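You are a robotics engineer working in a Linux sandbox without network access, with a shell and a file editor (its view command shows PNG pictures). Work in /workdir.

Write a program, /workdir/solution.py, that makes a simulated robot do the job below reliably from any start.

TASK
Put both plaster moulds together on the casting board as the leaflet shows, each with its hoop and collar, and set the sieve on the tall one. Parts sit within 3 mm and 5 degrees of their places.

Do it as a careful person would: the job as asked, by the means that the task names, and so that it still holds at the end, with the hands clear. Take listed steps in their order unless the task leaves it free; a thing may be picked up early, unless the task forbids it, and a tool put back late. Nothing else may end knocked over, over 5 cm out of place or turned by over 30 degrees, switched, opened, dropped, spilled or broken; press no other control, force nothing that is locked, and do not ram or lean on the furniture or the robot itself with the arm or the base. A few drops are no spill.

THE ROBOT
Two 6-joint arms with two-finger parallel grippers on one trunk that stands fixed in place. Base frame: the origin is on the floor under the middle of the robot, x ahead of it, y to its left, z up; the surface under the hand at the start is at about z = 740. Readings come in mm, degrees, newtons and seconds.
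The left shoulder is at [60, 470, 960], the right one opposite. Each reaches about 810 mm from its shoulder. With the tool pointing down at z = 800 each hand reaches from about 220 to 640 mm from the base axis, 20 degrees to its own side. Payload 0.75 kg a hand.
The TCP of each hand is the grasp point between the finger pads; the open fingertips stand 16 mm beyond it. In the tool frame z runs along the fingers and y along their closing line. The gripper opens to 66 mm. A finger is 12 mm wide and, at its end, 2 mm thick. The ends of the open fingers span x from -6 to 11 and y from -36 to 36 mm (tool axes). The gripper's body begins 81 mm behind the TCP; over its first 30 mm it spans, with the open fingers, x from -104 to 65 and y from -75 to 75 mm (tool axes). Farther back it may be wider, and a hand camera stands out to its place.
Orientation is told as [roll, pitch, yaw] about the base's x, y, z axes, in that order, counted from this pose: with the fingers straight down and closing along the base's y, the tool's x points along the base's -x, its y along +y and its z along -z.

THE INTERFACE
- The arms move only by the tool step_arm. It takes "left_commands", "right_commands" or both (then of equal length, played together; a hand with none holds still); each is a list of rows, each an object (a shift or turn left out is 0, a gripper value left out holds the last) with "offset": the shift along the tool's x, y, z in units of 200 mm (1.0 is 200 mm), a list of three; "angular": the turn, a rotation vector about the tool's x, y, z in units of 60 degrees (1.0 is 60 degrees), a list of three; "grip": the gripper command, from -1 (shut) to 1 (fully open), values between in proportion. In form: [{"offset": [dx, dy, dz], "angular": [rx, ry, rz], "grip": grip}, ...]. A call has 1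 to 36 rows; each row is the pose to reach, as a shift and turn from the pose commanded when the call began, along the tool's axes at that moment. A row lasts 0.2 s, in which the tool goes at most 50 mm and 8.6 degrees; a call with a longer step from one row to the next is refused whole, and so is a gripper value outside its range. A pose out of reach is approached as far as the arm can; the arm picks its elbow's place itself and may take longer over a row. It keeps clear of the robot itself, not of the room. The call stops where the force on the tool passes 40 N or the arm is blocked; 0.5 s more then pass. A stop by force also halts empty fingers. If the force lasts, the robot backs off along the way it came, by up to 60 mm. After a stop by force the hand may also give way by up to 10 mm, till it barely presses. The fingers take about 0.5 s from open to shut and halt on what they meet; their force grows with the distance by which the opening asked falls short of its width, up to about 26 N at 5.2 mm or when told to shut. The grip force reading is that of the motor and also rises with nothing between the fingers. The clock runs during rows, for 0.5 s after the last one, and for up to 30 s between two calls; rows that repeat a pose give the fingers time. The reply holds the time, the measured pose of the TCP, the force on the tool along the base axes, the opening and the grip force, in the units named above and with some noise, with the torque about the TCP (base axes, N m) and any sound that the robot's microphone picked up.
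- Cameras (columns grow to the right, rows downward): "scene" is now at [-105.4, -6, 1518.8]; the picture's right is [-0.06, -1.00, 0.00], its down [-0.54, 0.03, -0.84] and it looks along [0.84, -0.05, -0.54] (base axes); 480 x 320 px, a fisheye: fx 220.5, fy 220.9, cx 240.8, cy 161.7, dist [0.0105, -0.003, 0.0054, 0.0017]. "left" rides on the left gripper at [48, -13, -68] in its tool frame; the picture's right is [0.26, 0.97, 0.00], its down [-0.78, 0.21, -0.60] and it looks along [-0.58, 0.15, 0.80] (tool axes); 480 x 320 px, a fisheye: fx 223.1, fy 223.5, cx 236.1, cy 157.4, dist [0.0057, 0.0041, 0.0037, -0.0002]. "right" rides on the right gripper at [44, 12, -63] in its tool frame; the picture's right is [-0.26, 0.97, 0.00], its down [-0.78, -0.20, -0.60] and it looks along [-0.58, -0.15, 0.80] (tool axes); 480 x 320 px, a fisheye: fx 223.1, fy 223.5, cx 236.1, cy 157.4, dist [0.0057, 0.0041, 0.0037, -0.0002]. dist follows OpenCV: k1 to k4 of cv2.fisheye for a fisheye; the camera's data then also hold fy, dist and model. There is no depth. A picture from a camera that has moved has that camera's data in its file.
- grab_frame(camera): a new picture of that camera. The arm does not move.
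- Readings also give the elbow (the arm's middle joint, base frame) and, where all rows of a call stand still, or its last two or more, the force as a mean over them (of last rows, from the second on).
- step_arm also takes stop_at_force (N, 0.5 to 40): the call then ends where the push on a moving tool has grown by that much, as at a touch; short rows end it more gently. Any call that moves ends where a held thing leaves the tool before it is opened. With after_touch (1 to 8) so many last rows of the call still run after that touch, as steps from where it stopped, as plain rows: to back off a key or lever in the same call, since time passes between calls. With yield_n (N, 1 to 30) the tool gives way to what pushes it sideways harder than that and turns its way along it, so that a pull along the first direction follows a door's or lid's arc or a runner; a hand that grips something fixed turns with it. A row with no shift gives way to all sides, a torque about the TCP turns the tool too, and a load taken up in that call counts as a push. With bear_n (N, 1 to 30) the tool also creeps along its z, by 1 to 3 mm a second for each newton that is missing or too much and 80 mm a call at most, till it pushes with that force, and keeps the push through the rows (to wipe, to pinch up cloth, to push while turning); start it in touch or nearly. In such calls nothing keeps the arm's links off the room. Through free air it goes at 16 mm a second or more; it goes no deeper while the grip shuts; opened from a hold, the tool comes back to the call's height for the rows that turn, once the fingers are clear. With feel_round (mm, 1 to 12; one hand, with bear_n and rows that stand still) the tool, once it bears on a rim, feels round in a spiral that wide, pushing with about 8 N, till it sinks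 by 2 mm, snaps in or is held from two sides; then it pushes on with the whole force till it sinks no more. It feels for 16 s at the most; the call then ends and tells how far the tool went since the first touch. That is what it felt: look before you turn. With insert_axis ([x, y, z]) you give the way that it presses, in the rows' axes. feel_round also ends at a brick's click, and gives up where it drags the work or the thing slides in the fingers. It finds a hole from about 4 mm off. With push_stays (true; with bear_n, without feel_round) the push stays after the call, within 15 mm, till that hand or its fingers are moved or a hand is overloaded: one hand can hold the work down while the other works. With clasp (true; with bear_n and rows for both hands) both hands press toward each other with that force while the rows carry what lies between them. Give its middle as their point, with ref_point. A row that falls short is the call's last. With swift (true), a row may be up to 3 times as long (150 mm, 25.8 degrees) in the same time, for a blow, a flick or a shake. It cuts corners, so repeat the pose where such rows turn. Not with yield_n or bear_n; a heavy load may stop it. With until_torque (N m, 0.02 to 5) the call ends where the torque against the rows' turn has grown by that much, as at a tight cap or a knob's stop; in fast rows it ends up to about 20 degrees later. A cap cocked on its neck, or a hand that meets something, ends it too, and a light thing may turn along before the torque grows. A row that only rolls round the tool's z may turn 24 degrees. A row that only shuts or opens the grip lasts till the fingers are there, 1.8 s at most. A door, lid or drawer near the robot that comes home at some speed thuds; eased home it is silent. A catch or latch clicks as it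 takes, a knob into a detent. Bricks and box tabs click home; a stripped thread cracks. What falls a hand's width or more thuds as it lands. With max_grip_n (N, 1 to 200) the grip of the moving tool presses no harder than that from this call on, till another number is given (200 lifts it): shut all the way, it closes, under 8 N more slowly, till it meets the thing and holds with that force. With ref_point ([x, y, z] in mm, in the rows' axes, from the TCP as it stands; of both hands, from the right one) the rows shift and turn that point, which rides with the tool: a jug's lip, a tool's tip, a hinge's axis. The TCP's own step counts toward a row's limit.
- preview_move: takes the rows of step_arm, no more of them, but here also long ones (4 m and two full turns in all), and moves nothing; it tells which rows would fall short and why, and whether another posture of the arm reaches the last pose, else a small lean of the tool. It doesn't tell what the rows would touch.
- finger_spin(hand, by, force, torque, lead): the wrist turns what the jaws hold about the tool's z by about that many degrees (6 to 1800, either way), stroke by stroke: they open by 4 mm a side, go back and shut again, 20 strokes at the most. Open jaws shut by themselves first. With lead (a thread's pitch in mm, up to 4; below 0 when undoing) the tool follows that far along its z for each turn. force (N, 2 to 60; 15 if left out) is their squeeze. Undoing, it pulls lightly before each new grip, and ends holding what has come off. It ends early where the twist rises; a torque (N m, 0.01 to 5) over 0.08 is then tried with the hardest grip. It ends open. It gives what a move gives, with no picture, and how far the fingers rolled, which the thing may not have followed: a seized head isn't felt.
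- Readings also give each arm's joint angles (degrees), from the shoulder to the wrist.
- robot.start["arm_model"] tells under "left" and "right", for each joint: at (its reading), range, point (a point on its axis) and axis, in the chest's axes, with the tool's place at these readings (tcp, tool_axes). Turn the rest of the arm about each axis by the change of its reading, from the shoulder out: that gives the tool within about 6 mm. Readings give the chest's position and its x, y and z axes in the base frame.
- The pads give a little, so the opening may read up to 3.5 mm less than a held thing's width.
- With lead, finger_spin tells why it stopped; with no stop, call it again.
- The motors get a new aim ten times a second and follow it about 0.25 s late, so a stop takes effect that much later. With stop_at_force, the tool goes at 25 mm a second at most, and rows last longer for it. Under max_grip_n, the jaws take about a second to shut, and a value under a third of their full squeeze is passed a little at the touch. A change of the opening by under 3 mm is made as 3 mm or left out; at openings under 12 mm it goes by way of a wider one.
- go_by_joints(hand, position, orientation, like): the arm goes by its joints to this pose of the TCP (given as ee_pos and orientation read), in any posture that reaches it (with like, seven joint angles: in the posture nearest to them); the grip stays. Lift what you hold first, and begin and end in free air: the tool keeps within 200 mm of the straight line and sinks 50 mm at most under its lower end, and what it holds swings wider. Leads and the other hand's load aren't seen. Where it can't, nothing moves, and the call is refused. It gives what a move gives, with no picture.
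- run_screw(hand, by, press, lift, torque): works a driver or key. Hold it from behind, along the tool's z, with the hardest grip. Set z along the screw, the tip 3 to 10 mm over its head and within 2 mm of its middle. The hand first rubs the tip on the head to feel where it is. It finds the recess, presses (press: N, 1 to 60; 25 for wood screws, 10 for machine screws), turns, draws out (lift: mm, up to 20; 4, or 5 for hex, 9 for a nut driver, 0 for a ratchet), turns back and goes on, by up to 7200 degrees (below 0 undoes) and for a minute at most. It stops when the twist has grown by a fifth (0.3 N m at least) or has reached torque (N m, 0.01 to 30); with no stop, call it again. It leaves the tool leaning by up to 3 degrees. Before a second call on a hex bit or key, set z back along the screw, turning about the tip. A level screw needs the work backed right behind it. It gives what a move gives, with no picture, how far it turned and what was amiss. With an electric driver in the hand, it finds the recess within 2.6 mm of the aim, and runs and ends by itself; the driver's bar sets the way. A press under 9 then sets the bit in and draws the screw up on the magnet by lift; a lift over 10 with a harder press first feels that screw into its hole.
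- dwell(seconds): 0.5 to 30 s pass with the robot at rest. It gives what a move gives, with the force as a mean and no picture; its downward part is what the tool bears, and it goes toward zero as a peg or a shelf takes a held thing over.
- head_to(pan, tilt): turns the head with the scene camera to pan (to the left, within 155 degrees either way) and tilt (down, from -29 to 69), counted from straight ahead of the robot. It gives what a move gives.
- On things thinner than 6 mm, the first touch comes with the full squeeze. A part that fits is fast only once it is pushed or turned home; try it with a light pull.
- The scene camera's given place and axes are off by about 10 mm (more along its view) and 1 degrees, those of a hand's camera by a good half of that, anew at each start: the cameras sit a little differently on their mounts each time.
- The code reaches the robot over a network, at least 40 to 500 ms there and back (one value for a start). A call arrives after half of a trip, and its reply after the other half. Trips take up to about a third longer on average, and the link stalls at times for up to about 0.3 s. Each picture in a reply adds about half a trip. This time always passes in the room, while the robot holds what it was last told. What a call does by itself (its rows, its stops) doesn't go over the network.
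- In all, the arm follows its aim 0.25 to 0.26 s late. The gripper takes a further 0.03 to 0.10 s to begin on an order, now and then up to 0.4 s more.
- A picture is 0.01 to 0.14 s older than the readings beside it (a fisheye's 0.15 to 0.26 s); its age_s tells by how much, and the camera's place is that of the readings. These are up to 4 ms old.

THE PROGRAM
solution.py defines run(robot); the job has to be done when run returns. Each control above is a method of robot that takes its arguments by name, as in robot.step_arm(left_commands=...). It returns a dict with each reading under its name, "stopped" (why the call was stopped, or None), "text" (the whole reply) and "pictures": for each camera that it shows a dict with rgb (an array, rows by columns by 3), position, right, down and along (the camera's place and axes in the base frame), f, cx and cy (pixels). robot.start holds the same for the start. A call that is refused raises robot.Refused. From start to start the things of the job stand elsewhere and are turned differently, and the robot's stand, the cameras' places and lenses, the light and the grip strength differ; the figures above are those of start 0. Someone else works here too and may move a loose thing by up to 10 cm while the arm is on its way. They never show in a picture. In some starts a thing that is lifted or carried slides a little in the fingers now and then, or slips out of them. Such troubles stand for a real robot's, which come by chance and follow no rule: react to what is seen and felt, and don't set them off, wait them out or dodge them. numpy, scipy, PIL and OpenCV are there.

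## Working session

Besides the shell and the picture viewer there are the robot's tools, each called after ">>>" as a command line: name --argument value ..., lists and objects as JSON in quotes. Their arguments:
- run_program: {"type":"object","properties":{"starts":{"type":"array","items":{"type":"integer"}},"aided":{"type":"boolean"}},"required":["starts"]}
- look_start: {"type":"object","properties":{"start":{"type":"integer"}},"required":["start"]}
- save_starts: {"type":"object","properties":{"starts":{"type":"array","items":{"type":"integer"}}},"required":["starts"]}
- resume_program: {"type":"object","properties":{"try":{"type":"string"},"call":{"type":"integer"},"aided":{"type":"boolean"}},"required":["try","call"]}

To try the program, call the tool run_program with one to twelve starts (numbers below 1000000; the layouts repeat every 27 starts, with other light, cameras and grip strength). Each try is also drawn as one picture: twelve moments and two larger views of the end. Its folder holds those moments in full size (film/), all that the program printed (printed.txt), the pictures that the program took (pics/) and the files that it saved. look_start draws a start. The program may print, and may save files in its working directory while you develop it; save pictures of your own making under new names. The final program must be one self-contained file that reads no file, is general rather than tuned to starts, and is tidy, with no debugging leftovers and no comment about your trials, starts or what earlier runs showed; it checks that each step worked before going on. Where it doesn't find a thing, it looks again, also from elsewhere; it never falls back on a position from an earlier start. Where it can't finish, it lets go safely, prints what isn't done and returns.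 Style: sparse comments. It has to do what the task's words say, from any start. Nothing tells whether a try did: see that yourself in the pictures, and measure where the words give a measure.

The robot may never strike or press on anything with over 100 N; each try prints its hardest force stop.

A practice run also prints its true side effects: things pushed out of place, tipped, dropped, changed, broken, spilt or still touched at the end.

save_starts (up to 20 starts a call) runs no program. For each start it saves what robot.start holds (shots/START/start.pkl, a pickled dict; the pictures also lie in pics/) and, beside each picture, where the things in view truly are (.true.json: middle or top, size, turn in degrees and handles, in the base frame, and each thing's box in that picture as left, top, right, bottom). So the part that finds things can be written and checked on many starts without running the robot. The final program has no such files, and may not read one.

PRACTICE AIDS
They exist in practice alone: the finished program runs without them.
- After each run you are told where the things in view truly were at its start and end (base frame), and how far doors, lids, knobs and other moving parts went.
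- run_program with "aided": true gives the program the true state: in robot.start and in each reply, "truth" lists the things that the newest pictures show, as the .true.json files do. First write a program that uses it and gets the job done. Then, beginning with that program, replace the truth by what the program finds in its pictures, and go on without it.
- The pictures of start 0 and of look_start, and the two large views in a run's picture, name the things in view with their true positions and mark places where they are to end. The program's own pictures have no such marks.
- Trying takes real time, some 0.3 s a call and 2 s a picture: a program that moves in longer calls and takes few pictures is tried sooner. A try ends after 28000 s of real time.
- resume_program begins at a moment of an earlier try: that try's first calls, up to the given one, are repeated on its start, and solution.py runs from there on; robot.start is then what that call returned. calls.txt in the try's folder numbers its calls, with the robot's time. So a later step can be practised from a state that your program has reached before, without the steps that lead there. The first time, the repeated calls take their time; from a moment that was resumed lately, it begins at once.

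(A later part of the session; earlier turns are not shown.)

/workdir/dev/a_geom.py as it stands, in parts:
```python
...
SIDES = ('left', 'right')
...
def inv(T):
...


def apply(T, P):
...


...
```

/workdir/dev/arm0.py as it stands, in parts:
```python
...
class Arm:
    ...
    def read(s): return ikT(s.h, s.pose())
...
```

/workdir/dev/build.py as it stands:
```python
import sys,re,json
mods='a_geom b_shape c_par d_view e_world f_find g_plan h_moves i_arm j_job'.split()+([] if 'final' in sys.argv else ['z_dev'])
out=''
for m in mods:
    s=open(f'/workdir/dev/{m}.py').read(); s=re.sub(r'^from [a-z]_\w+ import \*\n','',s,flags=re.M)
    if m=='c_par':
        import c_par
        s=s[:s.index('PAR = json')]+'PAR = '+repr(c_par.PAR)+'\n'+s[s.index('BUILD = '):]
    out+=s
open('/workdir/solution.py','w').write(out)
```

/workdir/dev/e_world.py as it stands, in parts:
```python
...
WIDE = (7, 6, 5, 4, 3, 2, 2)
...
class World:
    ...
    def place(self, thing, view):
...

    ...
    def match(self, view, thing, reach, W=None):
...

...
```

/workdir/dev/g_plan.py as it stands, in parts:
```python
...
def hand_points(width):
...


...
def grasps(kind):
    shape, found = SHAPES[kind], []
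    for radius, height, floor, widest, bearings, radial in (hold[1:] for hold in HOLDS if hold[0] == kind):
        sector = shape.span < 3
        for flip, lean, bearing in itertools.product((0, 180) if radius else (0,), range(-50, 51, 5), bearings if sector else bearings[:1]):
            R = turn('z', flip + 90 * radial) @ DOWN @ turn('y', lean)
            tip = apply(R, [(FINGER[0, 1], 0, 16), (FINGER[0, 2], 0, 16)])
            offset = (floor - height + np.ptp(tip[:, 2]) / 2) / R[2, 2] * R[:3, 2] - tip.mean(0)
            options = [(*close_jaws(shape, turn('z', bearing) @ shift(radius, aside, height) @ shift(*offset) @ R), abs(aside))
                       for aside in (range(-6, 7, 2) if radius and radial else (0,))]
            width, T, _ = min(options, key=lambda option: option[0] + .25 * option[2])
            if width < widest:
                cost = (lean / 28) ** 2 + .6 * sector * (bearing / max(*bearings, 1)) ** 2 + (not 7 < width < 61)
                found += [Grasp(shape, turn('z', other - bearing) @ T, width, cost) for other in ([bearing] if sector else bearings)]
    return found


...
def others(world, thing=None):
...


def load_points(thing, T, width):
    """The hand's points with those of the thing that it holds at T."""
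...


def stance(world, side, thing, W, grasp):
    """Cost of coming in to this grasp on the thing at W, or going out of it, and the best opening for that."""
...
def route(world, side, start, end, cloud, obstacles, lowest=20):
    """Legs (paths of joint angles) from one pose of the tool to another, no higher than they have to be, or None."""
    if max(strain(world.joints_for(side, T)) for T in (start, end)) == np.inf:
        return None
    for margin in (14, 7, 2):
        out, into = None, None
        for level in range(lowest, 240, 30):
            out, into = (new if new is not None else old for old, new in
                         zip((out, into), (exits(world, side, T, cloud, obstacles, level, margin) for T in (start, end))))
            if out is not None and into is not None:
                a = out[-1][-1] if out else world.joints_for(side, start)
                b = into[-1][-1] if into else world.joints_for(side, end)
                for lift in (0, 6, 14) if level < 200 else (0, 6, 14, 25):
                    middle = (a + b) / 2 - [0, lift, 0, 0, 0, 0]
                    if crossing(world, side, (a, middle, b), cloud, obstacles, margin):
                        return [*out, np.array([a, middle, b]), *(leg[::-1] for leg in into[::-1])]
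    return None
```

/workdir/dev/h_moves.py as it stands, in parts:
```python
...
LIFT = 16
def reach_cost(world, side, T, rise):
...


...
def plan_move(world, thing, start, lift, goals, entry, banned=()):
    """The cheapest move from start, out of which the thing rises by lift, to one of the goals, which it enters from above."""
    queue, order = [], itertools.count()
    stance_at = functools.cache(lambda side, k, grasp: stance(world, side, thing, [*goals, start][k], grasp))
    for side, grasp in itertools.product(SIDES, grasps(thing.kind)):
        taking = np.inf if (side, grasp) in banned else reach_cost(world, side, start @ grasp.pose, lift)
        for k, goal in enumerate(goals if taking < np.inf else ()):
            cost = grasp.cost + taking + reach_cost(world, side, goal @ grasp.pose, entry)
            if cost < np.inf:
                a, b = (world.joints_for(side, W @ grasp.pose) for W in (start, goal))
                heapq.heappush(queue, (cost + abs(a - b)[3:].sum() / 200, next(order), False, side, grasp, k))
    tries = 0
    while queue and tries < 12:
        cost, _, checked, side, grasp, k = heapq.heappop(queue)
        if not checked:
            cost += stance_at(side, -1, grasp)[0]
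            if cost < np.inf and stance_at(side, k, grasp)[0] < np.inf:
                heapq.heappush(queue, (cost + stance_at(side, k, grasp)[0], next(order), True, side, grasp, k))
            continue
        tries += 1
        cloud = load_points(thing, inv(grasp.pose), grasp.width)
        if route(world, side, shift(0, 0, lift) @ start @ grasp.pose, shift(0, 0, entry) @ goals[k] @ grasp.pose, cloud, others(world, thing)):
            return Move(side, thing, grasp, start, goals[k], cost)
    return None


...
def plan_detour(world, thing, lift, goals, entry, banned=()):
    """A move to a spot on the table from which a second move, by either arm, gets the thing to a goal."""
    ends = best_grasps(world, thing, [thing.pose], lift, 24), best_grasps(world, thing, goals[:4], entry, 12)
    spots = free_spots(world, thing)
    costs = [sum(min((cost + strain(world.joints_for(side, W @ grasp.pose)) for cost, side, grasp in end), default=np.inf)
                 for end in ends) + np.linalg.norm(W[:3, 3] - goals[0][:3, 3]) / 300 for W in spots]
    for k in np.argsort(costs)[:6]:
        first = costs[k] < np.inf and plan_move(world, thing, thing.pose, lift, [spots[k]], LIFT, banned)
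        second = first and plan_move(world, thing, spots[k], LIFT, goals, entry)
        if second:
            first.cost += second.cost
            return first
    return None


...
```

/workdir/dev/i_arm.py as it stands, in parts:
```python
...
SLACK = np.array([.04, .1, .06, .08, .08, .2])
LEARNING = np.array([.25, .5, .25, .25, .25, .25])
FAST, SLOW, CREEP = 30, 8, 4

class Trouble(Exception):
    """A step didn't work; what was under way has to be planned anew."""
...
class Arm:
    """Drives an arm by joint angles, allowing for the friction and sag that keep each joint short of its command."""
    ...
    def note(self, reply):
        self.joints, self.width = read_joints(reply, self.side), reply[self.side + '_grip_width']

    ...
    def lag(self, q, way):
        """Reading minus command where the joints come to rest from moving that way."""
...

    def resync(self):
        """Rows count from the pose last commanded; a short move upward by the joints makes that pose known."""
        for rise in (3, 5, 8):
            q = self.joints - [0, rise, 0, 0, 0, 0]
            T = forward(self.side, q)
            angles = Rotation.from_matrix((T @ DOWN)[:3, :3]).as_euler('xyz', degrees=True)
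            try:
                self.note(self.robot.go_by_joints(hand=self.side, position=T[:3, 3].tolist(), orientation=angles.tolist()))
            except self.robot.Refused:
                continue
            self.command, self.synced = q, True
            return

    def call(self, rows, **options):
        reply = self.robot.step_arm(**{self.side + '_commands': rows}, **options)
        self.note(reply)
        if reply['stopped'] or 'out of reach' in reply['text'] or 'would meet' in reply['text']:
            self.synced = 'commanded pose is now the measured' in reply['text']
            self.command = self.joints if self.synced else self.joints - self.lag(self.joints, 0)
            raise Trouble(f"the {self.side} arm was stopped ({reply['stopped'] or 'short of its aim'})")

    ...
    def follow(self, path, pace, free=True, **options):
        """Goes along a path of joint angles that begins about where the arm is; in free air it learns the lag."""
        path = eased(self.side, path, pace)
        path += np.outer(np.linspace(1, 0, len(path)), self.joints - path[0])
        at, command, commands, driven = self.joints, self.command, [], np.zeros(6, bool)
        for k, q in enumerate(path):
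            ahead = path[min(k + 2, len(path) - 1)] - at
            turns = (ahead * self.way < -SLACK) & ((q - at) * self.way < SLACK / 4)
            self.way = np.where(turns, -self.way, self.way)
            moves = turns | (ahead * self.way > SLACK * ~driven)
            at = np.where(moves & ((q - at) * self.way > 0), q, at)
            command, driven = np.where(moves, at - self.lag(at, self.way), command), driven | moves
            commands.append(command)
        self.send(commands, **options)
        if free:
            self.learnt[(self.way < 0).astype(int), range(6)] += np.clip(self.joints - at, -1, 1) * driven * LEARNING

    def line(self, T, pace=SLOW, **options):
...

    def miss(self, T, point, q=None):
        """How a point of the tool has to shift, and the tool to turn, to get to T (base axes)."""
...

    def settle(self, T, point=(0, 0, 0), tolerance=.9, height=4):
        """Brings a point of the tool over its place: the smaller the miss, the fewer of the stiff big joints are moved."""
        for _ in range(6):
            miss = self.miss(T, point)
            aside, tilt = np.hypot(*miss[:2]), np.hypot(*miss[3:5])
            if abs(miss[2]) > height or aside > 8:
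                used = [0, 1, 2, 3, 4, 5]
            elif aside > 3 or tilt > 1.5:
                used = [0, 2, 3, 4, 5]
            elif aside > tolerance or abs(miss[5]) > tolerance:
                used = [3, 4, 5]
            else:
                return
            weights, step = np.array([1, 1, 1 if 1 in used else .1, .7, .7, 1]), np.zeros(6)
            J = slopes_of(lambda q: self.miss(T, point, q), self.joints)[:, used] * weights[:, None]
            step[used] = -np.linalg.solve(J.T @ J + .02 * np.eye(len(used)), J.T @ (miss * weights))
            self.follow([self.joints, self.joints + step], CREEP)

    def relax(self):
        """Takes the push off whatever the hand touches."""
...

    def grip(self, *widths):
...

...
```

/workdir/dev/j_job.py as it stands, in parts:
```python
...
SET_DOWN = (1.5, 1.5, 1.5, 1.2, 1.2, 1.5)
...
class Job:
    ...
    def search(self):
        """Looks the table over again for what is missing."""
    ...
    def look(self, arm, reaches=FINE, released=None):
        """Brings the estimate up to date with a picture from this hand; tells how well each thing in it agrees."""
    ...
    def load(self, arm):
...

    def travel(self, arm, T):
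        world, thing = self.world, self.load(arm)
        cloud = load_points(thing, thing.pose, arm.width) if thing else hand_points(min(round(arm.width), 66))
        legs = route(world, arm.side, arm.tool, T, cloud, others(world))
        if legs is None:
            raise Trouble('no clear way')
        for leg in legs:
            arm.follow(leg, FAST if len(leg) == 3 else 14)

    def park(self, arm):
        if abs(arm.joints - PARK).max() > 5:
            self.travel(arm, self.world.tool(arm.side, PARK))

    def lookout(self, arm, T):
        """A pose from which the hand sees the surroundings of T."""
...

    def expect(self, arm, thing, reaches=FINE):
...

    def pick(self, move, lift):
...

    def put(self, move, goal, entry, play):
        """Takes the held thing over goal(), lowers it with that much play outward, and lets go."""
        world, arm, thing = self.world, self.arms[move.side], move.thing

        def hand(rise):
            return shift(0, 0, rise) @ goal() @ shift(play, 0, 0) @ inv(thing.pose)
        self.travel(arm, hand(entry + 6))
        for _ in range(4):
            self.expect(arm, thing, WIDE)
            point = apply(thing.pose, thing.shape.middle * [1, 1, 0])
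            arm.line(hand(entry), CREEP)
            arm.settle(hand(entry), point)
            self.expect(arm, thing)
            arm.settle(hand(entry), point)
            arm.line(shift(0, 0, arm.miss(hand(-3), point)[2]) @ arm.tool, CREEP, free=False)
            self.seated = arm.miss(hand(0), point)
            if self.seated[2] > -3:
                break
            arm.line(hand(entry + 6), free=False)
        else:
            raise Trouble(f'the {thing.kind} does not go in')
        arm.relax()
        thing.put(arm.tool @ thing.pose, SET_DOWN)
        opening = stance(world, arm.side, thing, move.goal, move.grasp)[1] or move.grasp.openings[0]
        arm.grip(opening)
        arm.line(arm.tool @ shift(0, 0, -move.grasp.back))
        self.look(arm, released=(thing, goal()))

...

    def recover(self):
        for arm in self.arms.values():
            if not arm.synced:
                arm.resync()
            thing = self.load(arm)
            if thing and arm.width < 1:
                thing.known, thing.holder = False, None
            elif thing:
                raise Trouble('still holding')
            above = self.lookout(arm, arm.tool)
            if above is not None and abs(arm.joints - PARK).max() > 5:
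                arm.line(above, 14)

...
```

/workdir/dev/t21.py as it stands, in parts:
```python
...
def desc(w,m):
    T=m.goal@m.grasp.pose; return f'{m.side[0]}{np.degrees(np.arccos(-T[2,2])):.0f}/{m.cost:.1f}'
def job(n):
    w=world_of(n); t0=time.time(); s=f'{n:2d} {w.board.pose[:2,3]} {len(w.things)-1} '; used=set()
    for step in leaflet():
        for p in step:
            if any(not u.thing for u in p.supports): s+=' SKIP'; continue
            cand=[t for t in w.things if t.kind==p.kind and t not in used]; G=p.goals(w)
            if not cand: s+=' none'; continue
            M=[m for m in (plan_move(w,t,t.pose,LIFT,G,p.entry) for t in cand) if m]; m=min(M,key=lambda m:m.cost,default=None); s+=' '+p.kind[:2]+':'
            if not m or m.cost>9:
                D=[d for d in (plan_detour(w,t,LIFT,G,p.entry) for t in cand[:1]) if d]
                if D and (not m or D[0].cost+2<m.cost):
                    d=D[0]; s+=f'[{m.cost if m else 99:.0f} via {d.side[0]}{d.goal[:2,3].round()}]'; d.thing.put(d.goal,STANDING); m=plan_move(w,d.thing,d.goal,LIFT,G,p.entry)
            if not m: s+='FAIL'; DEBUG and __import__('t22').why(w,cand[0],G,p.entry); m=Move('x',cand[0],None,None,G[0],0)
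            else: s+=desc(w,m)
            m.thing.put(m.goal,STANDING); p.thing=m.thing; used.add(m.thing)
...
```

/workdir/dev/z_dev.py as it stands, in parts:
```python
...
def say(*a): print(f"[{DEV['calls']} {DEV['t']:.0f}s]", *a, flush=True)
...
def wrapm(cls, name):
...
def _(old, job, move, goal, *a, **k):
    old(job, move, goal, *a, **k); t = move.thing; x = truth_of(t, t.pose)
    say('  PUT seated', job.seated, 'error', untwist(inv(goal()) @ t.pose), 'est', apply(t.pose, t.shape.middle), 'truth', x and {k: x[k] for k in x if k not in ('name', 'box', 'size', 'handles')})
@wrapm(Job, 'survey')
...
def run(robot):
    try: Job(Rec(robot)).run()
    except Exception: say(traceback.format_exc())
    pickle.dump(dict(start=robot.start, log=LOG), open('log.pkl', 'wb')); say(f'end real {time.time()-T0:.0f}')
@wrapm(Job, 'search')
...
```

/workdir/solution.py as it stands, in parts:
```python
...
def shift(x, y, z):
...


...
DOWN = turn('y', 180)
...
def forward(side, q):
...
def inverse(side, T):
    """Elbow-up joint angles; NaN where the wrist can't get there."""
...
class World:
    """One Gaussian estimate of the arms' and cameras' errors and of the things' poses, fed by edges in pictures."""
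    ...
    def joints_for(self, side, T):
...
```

```bash
cd /workdir/dev; python3 - <<'E'
s=open('i_arm.py').read()
a=s.index('    def resync('); b=s.index('    def call(')
s=s[:a]+'''    def aim(self, command):
        """Sets the joints' command outright: finer than rows, but for free air only."""
        T = forward(self.side, command)
        angles = Rotation.from_matrix((T @ DOWN)[:3, :3]).as_euler('xyz', degrees=True)
        try:
            reply = self.robot.go_by_joints(hand=self.side, position=T[:3, 3].tolist(), orientation=angles.tolist(), like=self.readings)
        except self.robot.Refused as refusal:
            raise Trouble(f'the {self.side} arm cannot go there') from refusal
        self.note(reply)
        self.command, self.synced = command, not reply['stopped']
        if reply['stopped']:
            raise Trouble(f"the {self.side} arm was stopped ({reply['stopped']})")

    def resync(self):
        """Rows count from the pose last commanded; a short move upward by the joints makes that pose known."""
        self.aim(self.joints - [0, 3, 0, 0, 0, 0])

    def nudge(self, step):
        moved = abs(step) > SLACK
        self.way, q = np.where(moved, np.sign(step), self.way), self.joints + step
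        self.aim(np.where(moved, q - self.lag(q, self.way), self.command))

'''+s[b:]
s=s.replace("        self.joints, self.width = read_joints","        self.readings = list(reply[self.side + '_joint angles'])\n        self.joints, self.width = read_joints")
s=s.replace("            self.follow([self.joints, self.joints + step], CREEP)","            self.nudge(step) if EXACT[0] else self.follow([self.joints, self.joints + step], CREEP)")
s=s.replace("FAST, SLOW","EXACT = [0]\nFAST, SLOW",1)
open('i_arm.py','w').write(s)
E
cat > ex9.py <<'E'
def run(robot):
    np.set_printoptions(suppress=True,precision=2,linewidth=200)
    robot.start['pictures']={'left':robot.grab_frame(camera='left')['pictures']['left']}
    w=World(['board']); arm=Arm(robot,w,'left'); rng=np.random.default_rng(0); pt=np.array([0,0,86.]); T0=arm.tool
    N=[0]; oa,oc=arm.aim,arm.call
    def aim(c): N[0]+=1; oa(c)
    def call(r,**k): N[0]+=1; oc(r,**k)
    arm.aim,arm.call=aim,call
    for dy,dz in ((22,70),(50,70)):
        T1=shift(-dy*.3,dy,dz)@T0; print('posture',inverse('left',T1))
        for ex in (0,1):
            EXACT[0]=ex; R=[]
            for k in range(10):
                T=shift(*rng.normal(0,2,2),0)@T1
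                arm.line(shift(0,0,12)@T); arm.line(T,CREEP); m0=arm.miss(T,pt); n=N[0]; arm.settle(T,pt); m1=arm.miss(T,pt); n=N[0]-n
                U=shift(0,0,-17)@arm.tool
                if ex:
                    step=w.joints_for('left',U)-arm.joints; moved=abs(step)>SLACK; way=np.where(moved,np.sign(step),arm.way); q=arm.joints+step
                    if (way!=arm.way).any(): arm.aim(np.where(way!=arm.way,arm.joints-arm.lag(arm.joints,way*.8),arm.command))
                    arm.nudge(q-arm.joints)
                else: arm.line(U,CREEP)
                m2=arm.miss(U,pt); R.append([np.hypot(*m0[:2]),np.hypot(*m1[:2]),abs(m1[2]),n,np.hypot(*m2[:2]),abs(m2[2])])
            print(' exact',ex,'before,after,z,calls,lower,z: mean',np.mean(R,0),'max',np.max(R,0))
E
python3 build.py final; cat ex9.py >> ../solution.py
```

```text
(no output)
```

>>> resume_program --try "020_start3" --call 339

```text
start 3: the program ran to its end; ended at 1041 s after 203 calls; force stops 0; side effects: none; picture: runs/022_start3/film.png
truly, at the start (base frame, mm): vase mould foot middle [566.0, 210.0, 756.0], turned -97.0 degrees; vase mould quarter middle [305.0, 254.0, 790.0], turned 161.0 degrees; vase mould quarter middle [360.0, 359.0, 790.0], turned -105.0 degrees; vase mould quarter middle [300.0, -28.0, 790.0], turned -26.0 degrees; vase mould quarter middle [381.0, 96.0, 790.0], turned -92.0 degrees; red hoop middle [656.0, 412.0, 748.0], turned 43.0 degrees; vase mould collar middle [426.0, 242.0, 755.0], turned 170.0 degrees; yellow slip sieve middle [384.0, -322.0, 757.0], turned -141.0 degrees; egg cup mould foot middle [522.0, -288.0, 756.0], turned -147.0 degrees; egg cup mould half middle [305.0, -251.0, 770.0], turned -90.0 degrees; egg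 cup mould half middle [300.0, -440.0, 770.0], turned 148.0 degrees; blue hoop middle [526.0, -478.0, 748.0], turned 3.0 degrees; egg cup mould collar middle [649.0, -457.0, 752.0], turned -172.0 degrees
truly, at the end (base frame, mm): vase mould foot middle [474.0, 19.0, 772.0], turned -90.0 degrees; vase mould quarter middle [475.0, -12.0, 822.0], turned 1.0 degrees; vase mould quarter middle [505.0, 19.0, 822.0], turned 90.0 degrees; vase mould quarter middle [300.0, -28.0, 790.0], turned -26.0 degrees; vase mould quarter middle [444.0, 19.0, 822.0], turned -90.0 degrees; red hoop middle [656.0, 412.0, 748.0], turned 43.0 degrees; vase mould collar middle [426.0, 242.0, 755.0], turned 170.0 degrees; yellow slip sieve middle [384.0, -322.0, 757.0], turned -141.0 degrees; egg cup mould foot middle [475.0, -130.0, 772.0], turned -91.0 degrees; egg cup mould half middle [495.0, -131.0, 802.0], turned 87.0 degrees; egg cup mould half middle [456.0, -129.0, 802.0], turned -92.0 degrees; blue hoop middle [526.0, -478.0, 748.0], turned 3.0 degrees; egg cup mould collar middle [649.0, -457.0, 752.0], turned -172.0 degrees
posture [-62.49  60.97  25.82  -3.06 104.88 -23.14]
 exact 0 before,after,z,calls,lower,z: mean [1.07 0.68 1.73 2.3  1.24 2.29] max [2.05 1.55 3.47 6.   2.06 5.35]
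 exact 1 before,after,z,calls,lower,z: mean [0.82 0.5  1.8  2.3  0.79 1.2 ] max [1.32 0.89 3.75 5.   1.8  2.41]
posture [-61.91  51.49  43.33  -2.86  96.89 -22.12]
 exact 0 before,after,z,calls,lower,z: mean [1.16 0.57 2.13 1.6  1.01 0.93] max [2.46 1.4  4.22 6.   2.05 2.1 ]
 exact 1 before,after,z,calls,lower,z: mean [0.72 0.46 1.04 1.2  0.43 0.9 ] max [1.34 0.77 2.88 5.   1.05 1.59]
```

```bash
cd /workdir/dev
python3 - <<'E'
def sub(f,a,b):
    s=open(f).read(); assert s.count(a)==1,(f,a,s.count(a)); open(f,'w').write(s.replace(a,b))
sub('i_arm.py',"EXACT = [0]\n","")
sub('i_arm.py',"self.nudge(step) if EXACT[0] else self.follow([self.joints, self.joints + step], CREEP)","self.nudge(step)")
sub('i_arm.py','''    def nudge(self, step):
        moved = abs(step) > SLACK
        self.way, q = np.where(moved, np.sign(step), self.way), self.joints + step
        self.aim(np.where(moved, q - self.lag(q, self.way), self.command))
''','''    def learn(self, q, driven):
        self.learnt[(self.way < 0).astype(int), range(6)] += np.clip(self.joints - q, -1, 1) * driven * LEARNING

    def nudge(self, step, free=True):
        moved = abs(step) > SLACK
        self.way, q = np.where(moved, np.sign(step), self.way), self.joints + step
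        self.aim(np.where(moved, q - self.lag(q, self.way), self.command))
        self.learn(q, moved * free)

    def glide(self, T):
        """A short move in which all joints start together: those that turn back take up their slack first."""
        q = self.world.joints_for(self.side, T) - self.play
        if np.isnan(q).any():
            raise Trouble('out of reach')
        turns = (q - self.joints) * self.way < -SLACK
        if turns.any():
            self.aim(np.where(turns, self.joints - self.lag(self.joints, -.8 * self.way), self.command))
        self.nudge(q - self.joints, free=False)
''')
sub('i_arm.py','''        if free:
            self.learnt[(self.way < 0).astype(int), range(6)] += np.clip(self.joints - at, -1, 1) * driven * LEARNING
''','''        self.learn(at, driven * free)
''')
sub('i_arm.py',"        T = forward(self.side, command)\n        angles","        if np.isnan(command).any():\n            raise Trouble('out of reach')\n        T = forward(self.side, command)\n        angles") if 0 else None
# hoop: ring toward the camera only
sub('g_plan.py',"            if width < widest:\n","            hidden = kind.endswith('hoop') and inv(T)[0, 3] < -20\n            if width < widest and not hidden:\n")
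# route gives the way in apart
sub('g_plan.py',"return [*out, np.array([a, middle, b]), *(leg[::-1] for leg in into[::-1])]","return [*out, np.array([a, middle, b])], [leg[::-1] for leg in into[::-1]]")
sub('g_plan.py','"""Legs (paths of joint angles) from one pose of the tool to another, no higher than they have to be, or None."""','"""Legs (paths of joint angles) out and across, and legs down to the end, no higher than they have to be; or None."""')
sub('h_moves.py',"cost = grasp.cost + taking + reach_cost(world, side, goal @ grasp.pose, entry)","cost = grasp.cost + taking + 1.5 * reach_cost(world, side, goal @ grasp.pose, entry + 5)")
sub('h_moves.py',"            first.cost += second.cost\n","            first.cost = max(first.cost, second.cost) + 1.2\n")
s=open('j_job.py').read()
a=s.index('    def travel('); b=s.index('    def park(')
s=s[:a]+'''    def travel(self, arm, T, descend=True):
        world, thing = self.world, self.load(arm)
        cloud = load_points(thing, thing.pose, arm.width) if thing else hand_points(min(round(arm.width), 66))
        legs = route(world, arm.side, arm.tool, T, cloud, others(world))
        if legs is None:
            raise Trouble('no clear way')
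        for leg in legs[0] + legs[1] * descend:
            if abs(leg - leg[0]).max() > .3:
                arm.follow(leg, FAST if leg is legs[0][-1] else 14)

'''+s[b:]
a=s.index('    def put('); b=s.index('    def recover(')
s=s[:a]+'''    def seat(self, arm, thing, hand, entry):
        """Lines the held thing up, lowers it and tells whether it went all the way; hand(rise) is the pose for that."""
        point = apply(thing.pose, thing.shape.middle * [1, 1, 0])
        self.expect(arm, thing)
        arm.glide(hand(entry))
        arm.settle(hand(entry), point)
        self.expect(arm, thing)
        arm.settle(hand(entry), point)
        for rise in [entry - 17, 0] if entry > 25 else [0]:
            arm.glide(shift(0, 0, arm.miss(hand(rise + 2.5), point)[2]) @ arm.tool)
            if not rise and arm.miss(hand(0), point)[2] < .5:
                arm.line(shift(0, 0, arm.miss(hand(-2), point)[2]) @ arm.tool, CREEP, free=False)
            self.expect(arm, thing)
            self.seated = miss = arm.miss(hand(rise), apply(thing.pose, thing.shape.middle * [1, 1, 0]))
            if miss[2] < (-8 if rise else -3) or np.hypot(*miss[3:5]) > 4:
                return False
        return True

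    def put(self, move, goal, entry):
        """Takes the held thing to goal(), seats it, lets go and looks at it."""
        world, arm, thing = self.world, self.arms[move.side], move.thing

        def hand(rise, outward=.7):
            return shift(0, 0, rise) @ goal() @ shift(outward * (thing.shape.span < 3), 0, 0) @ inv(thing.pose)
        self.travel(arm, hand(entry + 5, 5), descend=False)
        self.expect(arm, thing, WIDE)
        self.travel(arm, hand(entry + 5, 5))
        for _ in range(4):
            if self.seat(arm, thing, hand, entry):
                break
            arm.line(shift(0, 0, arm.miss(hand(entry + 3), (0, 0, 0))[2]) @ arm.tool, free=False)
        else:
            raise Trouble(f'the {thing.kind} does not go in')
        arm.relax()
        thing.put(arm.tool @ thing.pose, SET_DOWN)
        arm.grip(stance(world, arm.side, thing, move.goal, move.grasp)[1] or move.grasp.openings[0])
        above = self.lookout(arm, arm.tool)
        arm.line(arm.tool @ shift(0, 0, -move.grasp.back))
        if above is not None:
            self.travel(arm, above)
            arm.grip(66)
        self.look(arm, released=(thing, goal()))

    def fill(self, place):
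        world = self.world
        spare = [t for t in self.parts if t.kind == place.kind and t.known and all(t is not p.thing for p in self.places)]
        goals = place.goals(world)
        moves = [plan_move(world, t, t.pose, LIFT, goals, place.entry) for t in spare]
        move = min(filter(None, moves), key=lambda move: move.cost, default=None)
        if move is None or move.cost > 4.5:
            detour = plan_detour(world, move.thing if move else spare[0], LIFT, goals, place.entry)
            if detour and (not move or detour.cost < move.cost):
                self.park(self.arms[SIDES[detour.side == 'left']])
                self.pick(detour, LIFT)
                self.put(detour, lambda: detour.goal, LIFT)
                return
        if move is None:
            raise Trouble(f'found no way to bring the {place.label}')
        self.park(self.arms[SIDES[move.side == 'left']])
        k = next(k for k, goal in enumerate(goals) if goal is move.goal)
        self.pick(move, LIFT)
        self.put(move, lambda: place.goals(world)[k], place.entry)
        place.thing = move.thing

'''+s[b:]
open('j_job.py','w').write(s)
s=open('z_dev.py').read()
s=s.replace("_run = run\n","")+'''@wrapm(Job, 'seat')
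def _(old, job, arm, *a):
    r = old(job, arm, *a); say('  SEAT', r, job.seated, 'J', arm.joints); return r
'''
s=s.replace("'truth', x and {k: x[k] for k in x if k not in ('name', 'box', 'size', 'handles')})","'truth', x and (x['centre'], x['yaw'], x['tilt']))").replace("say('  PUT seated', job.seated, 'error'","say('  PUT', t.kind, 'error'")
s=s.replace("say(traceback.format_exc())","say(traceback.format_exc()[-500:])").replace("""say(f'end real {time.time()-T0:.0f}')""","""say(f'end real {time.time()-T0:.0f}'); print(' ' * 2000 + '.')""")
open('z_dev.py','w').write(s)
s=open('t21.py').read()
s=s.replace("m.cost>9","m.cost>4.5").replace("for t in cand[:1]) if d]","for t in [m.thing if m else cand[0]]) if d]").replace("D[0].cost+2<m.cost","D[0].cost<m.cost").replace("DEBUG=1","DEBUG=0")
s=s.replace("return f'{m.side[0]}{np.degrees(np.arccos(-T[2,2])):.0f}/{m.cost:.1f}'","return f'{m.side[0]}{np.degrees(np.arccos(-T[2,2])):.0f}/{m.cost:.1f}'+(lambda a:f'!{a:.0f}' if a<27 else '')(w.joints_for(m.side,shift(0,0,19)@T)[2])").replace("via {d.side[0]}{d.goal[:2,3].round()}]","via {d.side[0]}]")
open('t21.py','w').write(s)
E
export OMP_NUM_THREADS=1 OPENBLAS_NUM_THREADS=1; time python3 t21.py $(seq 0 26)
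```

```text
 0 [475.  50.] 13  vf:l5/3.3 ef:r20/4.4 ha:r15/1.7 ha:r10/2.1 qu:l10/0.8 qu:l10/0.8 qu:l0/0.9 qu:l5/1.1 bh:r10/3.7 rh:[99 via l]l5/1.7 ec:r25/2.3 vc:l5/1.1 si:[7 via r]l5/1.4 67s
 1 [525.  50.] 13  vf:l10/3.9 ef:r20/6.1 ha:r20/3.3 ha:r20/2.9 qu:l20/1.7 qu:l15/1.5 qu:l10/1.4 qu:FAIL bh:[99 via r]r25/2.8 rh:l10/2.8 ec:r25/2.7 vc:l10/1.4 si:[99 via r]l20/2.0 42s
 2 [475.  50.] 13  vf:l5/3.4 ef:r15/4.5 ha:r20/2.7 ha:l25/3.1 qu:l15/1.4 qu:l15/1.5 qu:l5/0.7 qu:l5/0.9 bh:r10/3.0 rh:l5/1.3 ec:r20/2.1 vc:l5/0.8 si:[7 via r]l10/1.4 48s
 3 [475. -50.] 13  vf:l20/4.3 ef:r5/3.3 ha:r10/1.6 ha:r0/0.7 qu:l25/2.9 qu:r30/2.2 qu:l15/1.2 qu:l15/2.2 bh:r0/2.0 rh:l15/3.2 ec:r15/1.4 vc:l20/1.7 si:r30/3.2 24s
 4 [525. -50.] 13  vf:l30/5.7 ef:r15/4.0 ha:r10/1.8 ha:r5/1.7 qu:l35/4.3 qu:l30/3.6 qu:l25/2.9 qu:l25/3.3 bh:r15/2.2 rh:l25/2.8 ec:r10/1.5 vc:l25/2.6 si:r35/4.5 25s
 5 [575.   0.] 13  vf:l25/5.5 ef:r30/6.4 ha:r25/2.9 ha:r20/2.8 qu:l40/4.2 qu:l30/3.8 qu:l30/2.7 qu:l25/3.3 bh:r30/6.0 rh:l30/4.8 ec:r25/2.8 vc:l25/2.9 si:r50/11.8!19 28s
 6 [475.   0.] 13  vf:l15/4.3 ef:r10/3.8 ha:r10/2.1 ha:r5/0.6 qu:l20/1.9 qu:l20/1.5 qu:l5/1.0 qu:l5/1.0 bh:r20/5.0 rh:l5/1.7 ec:r30/2.9 vc:l10/1.2 si:r40/4.6 28s
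 7 [475.   0.] 13  vf:l10/3.7 ef:r10/3.5 ha:r10/1.0 ha:r5/1.1 qu:l20/1.6 qu:l20/1.4 qu:l10/1.2 qu:[99 via r]l5/0.9 bh:r0/3.1 rh:l5/1.8 ec:r15/1.6 vc:l5/1.0 si:[5 via r]l15/1.7 47s
 8 [575.  50.] 13  vf:l25/5.2 ef:r30/6.9 ha:r30/4.2 ha:r30/4.9 qu:l30/3.5 qu:l25/2.7 qu:l20/2.3 qu:l20/1.7 bh:r40/6.3 rh:l25/3.2 ec:r35/4.1 vc:l20/1.9 si:[99 via r]l25/2.7 26s
 9 [525.  50.] 13  vf:l10/3.7 ef:r25/5.1 ha:[6 via l]r25/2.9 ha:r20/2.4 qu:l20/1.7 qu:l20/1.5 qu:l10/1.2 qu:l10/1.6 bh:r30/5.1 rh:[99 via l]l10/1.8 ec:r25/2.7 vc:l15/1.7 si:[99 via r]l15/1.8 65s
10 [475.   0.] 13  vf:l10/3.7 ef:r5/4.1 ha:r10/2.0 ha:r10/1.7 qu:l20/1.9 qu:l15/2.0 qu:l5/0.8 qu:l20/3.0 bh:r5/2.2 rh:l5/2.1 ec:r30/3.3 vc:l20/1.9 si:r40/4.5 26s
11 [525.   0.] 13  vf:l20/4.4 ef:r15/4.3 ha:r20/3.5 ha:[99 via r]r15/1.4 qu:l25/3.1 qu:l25/2.4 qu:l20/1.3 qu:l15/2.0 bh:r20/2.6 rh:l30/6.0 ec:r20/2.2 vc:l20/1.8 si:[6 via r]l20/2.4 30s
12 [475. 100.] 13  vf:l5/3.0 ef:r25/5.4 ha:l15/2.4 ha:r20/2.8 qu:l10/1.4 qu:l5/1.2 qu:l5/0.5 qu:l5/1.9 bh:r15/4.3 rh:l10/2.8 ec:FAIL vc:l5/0.5 si:[99 via r]l5/1.2 59s
13 [525.   0.] 13  vf:l20/4.4 ef:r30/6.0 ha:r15/2.1 ha:r10/2.3 qu:l30/2.5 qu:l25/2.0 qu:l20/1.4 qu:l15/2.0 bh:[8 via r]r10/2.2 rh:l20/2.5 ec:r15/2.0 vc:l20/1.7 si:[6 via r]l20/2.4 34s
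14 [525.  50.] 13  vf:l15/4.1 ef:r25/5.9 ha:r25/2.7 ha:r20/2.4 qu:l20/1.6 qu:l15/1.9 qu:l10/0.9 qu:l15/1.2 bh:r25/4.7 rh:[99 via l]l0/2.7 ec:r25/2.6 vc:l10/1.2 si:FAIL 35s
15 [525.   0.] 13  vf:l20/4.4 ef:r25/5.6 ha:r20/1.8 ha:r15/1.9 qu:l30/3.1 qu:l25/2.6 qu:l15/1.5 qu:l15/1.7 bh:r15/3.4 rh:l15/3.2 ec:r20/2.0 vc:l20/1.7 si:[6 via r]l20/2.4 25s
16 [475.  50.] 13  vf:l10/3.6 ef:r15/4.5 ha:r15/2.1 ha:r10/1.7 qu:l10/1.0 qu:l15/1.3 qu:l5/0.6 qu:l10/1.2 bh:r10/1.9 rh:l5/1.5 ec:r20/2.0 vc:l5/0.7 si:r50/6.9 25s
17 [575. -50.] 13  vf:l35/8.0 ef:[6 via r]r20/4.5 ha:r20/2.2 ha:r15/2.5 qu:l50/7.4 qu:l40/4.7 qu:l40/4.6 qu:[6 via l]l35/4.1 bh:[99 via r]r20/2.6 rh:[99 via l]l40/6.0 ec:r20/2.2 vc:l40/5.4 si:r45/5.9 43s
18 [475.  50.] 13  vf:l5/3.3 ef:r20/4.4 ha:r30/5.2 ha:l40/9.2 qu:l10/1.1 qu:l15/0.9 qu:l5/0.8 qu:l0/1.5 bh:r15/3.3 rh:l0/2.4 ec:r15/1.8 vc:l5/0.8 si:[7 via r]l10/1.4 51s
19 [475. -50.] 13  vf:l20/4.2 ef:r10/3.6 ha:r5/1.7 ha:r0/0.9 qu:l25/2.7 qu:l30/2.5 qu:l20/1.9 qu:l15/1.8 bh:r5/1.8 rh:l15/1.9 ec:r0/1.2 vc:l20/1.7 si:r30/3.3 30s
20 [475. -50.] 13  vf:l20/4.3 ef:r5/3.4 ha:r10/1.0 ha:r0/0.6 qu:l25/2.9 qu:l25/2.9 qu:l15/2.0 qu:r30/6.9 bh:r5/1.9 rh:l5/3.4 ec:r35/3.7 vc:l20/1.8 si:r30/3.5 27s
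21 [575.   0.] 13  vf:l25/6.0 ef:r25/5.2 ha:r25/3.3 ha:r20/3.0 qu:l35/4.8 qu:l30/3.4 qu:l30/2.7 qu:l25/2.9 bh:[6 via r]r30/3.6 rh:l30/3.9 ec:r25/2.8 vc:l25/3.0 si:[12 via r]l30/3.5 38s
22 [475. -50.] 13  vf:l20/4.4 ef:r10/3.8 ha:r5/1.2 ha:r20/2.6 qu:l25/2.6 qu:l25/3.0 qu:l15/2.0 qu:l20/1.3 bh:r5/1.6 rh:l10/2.3 ec:r5/1.0 vc:l20/2.2 si:r30/3.4 26s
23 [475.   0.] 13  vf:l20/4.2 ef:r10/4.0 ha:r10/1.3 ha:r0/1.3 qu:l20/1.6 qu:l20/1.4 qu:l10/1.0 qu:l5/1.5 bh:r5/1.7 rh:l5/1.7 ec:r10/1.4 vc:l5/0.9 si:[5 via r]l15/1.7 35s
24 [525.  50.] 13  vf:l10/3.8 ef:r25/5.0 ha:r20/3.5 ha:r20/2.5 qu:l20/2.0 qu:l20/1.8 qu:l10/1.0 qu:l10/1.1 bh:[7 via r]r20/2.8 rh:l0/2.8 ec:r25/2.7 vc:l10/1.2 si:[99 via r]l15/1.8 47s
25 [525. 100.] 13  vf:l10/3.2 ef:r35/7.8 ha:l25/3.3 ha:l25/3.1 qu:l15/1.3 qu:l10/1.2 qu:l5/0.5 qu:l10/1.3 bh:[15 via r]r35/5.0 rh:l10/2.2 ec:r35/4.0 vc:l5/1.0 si:l30/4.0 35s
26 [525. -50.] 13  vf:l30/5.4 ef:FAIL ha:r15/1.7 ha:r10/1.1 qu:l35/3.7 qu:l30/3.9 qu:l25/3.7 qu:l25/2.9 bh:[99 via r]r10/1.9 rh:[99 via l]l25/3.8 ec:r10/1.3 vc:l25/2.6 si:r35/4.2 36s
real	8m33.261s
user	16m22.275s
sys	0m1.105s
```

```bash
cd /workdir/dev; python3 build.py; cat > summ.py <<'E'
import sys,glob,re
for d in sorted(glob.glob(f'/workdir/runs/{sys.argv[1]}*')):
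    L=open(d+'/printed.txt').read().split('\n'); print('==',d.split('/')[-1]); line=''
    for l in L:
        m=re.match(r'\[(\d+) (\d+)s\]\s*(.*)',l)
        if not m:
            if l.strip(' .'): line+=' <<'+l.strip()[:90]+'>>'
            continue
        c,t,x=m.groups()
        if x.startswith('PICK'): w=x.split(); line+=f' |{c}:{w[1][:2]}{w[2][0].upper()}'+re.search(r'lean (\d+)',x).group(1)
        elif x.startswith('SEAT False'): line+=' x'
        elif x.startswith('PUT'):
            e=[float(a) for a in re.search(r'error \[(.*?)\]',x).group(1).split()]; tl=re.search(r', (\d+)\)$',x)
            if max(map(abs,e))>1.8 or tl and int(tl.group(1))>1: line+=f' E{e} tilt{tl and tl.group(1)}'
        elif x.startswith('SEARCH'): line+=' '+re.sub(r'array|[\s\']','',x)
        elif x.startswith('TEXT'): line+=' '+x[:110]
        elif x.startswith('end'): line+=f' END {t}s '+x[4:]
        elif x.startswith(('Traceback','"','File')) or 'Error' in x: line+=' '+x[:80]
    print(line)
E
```

```text
(no output)
```

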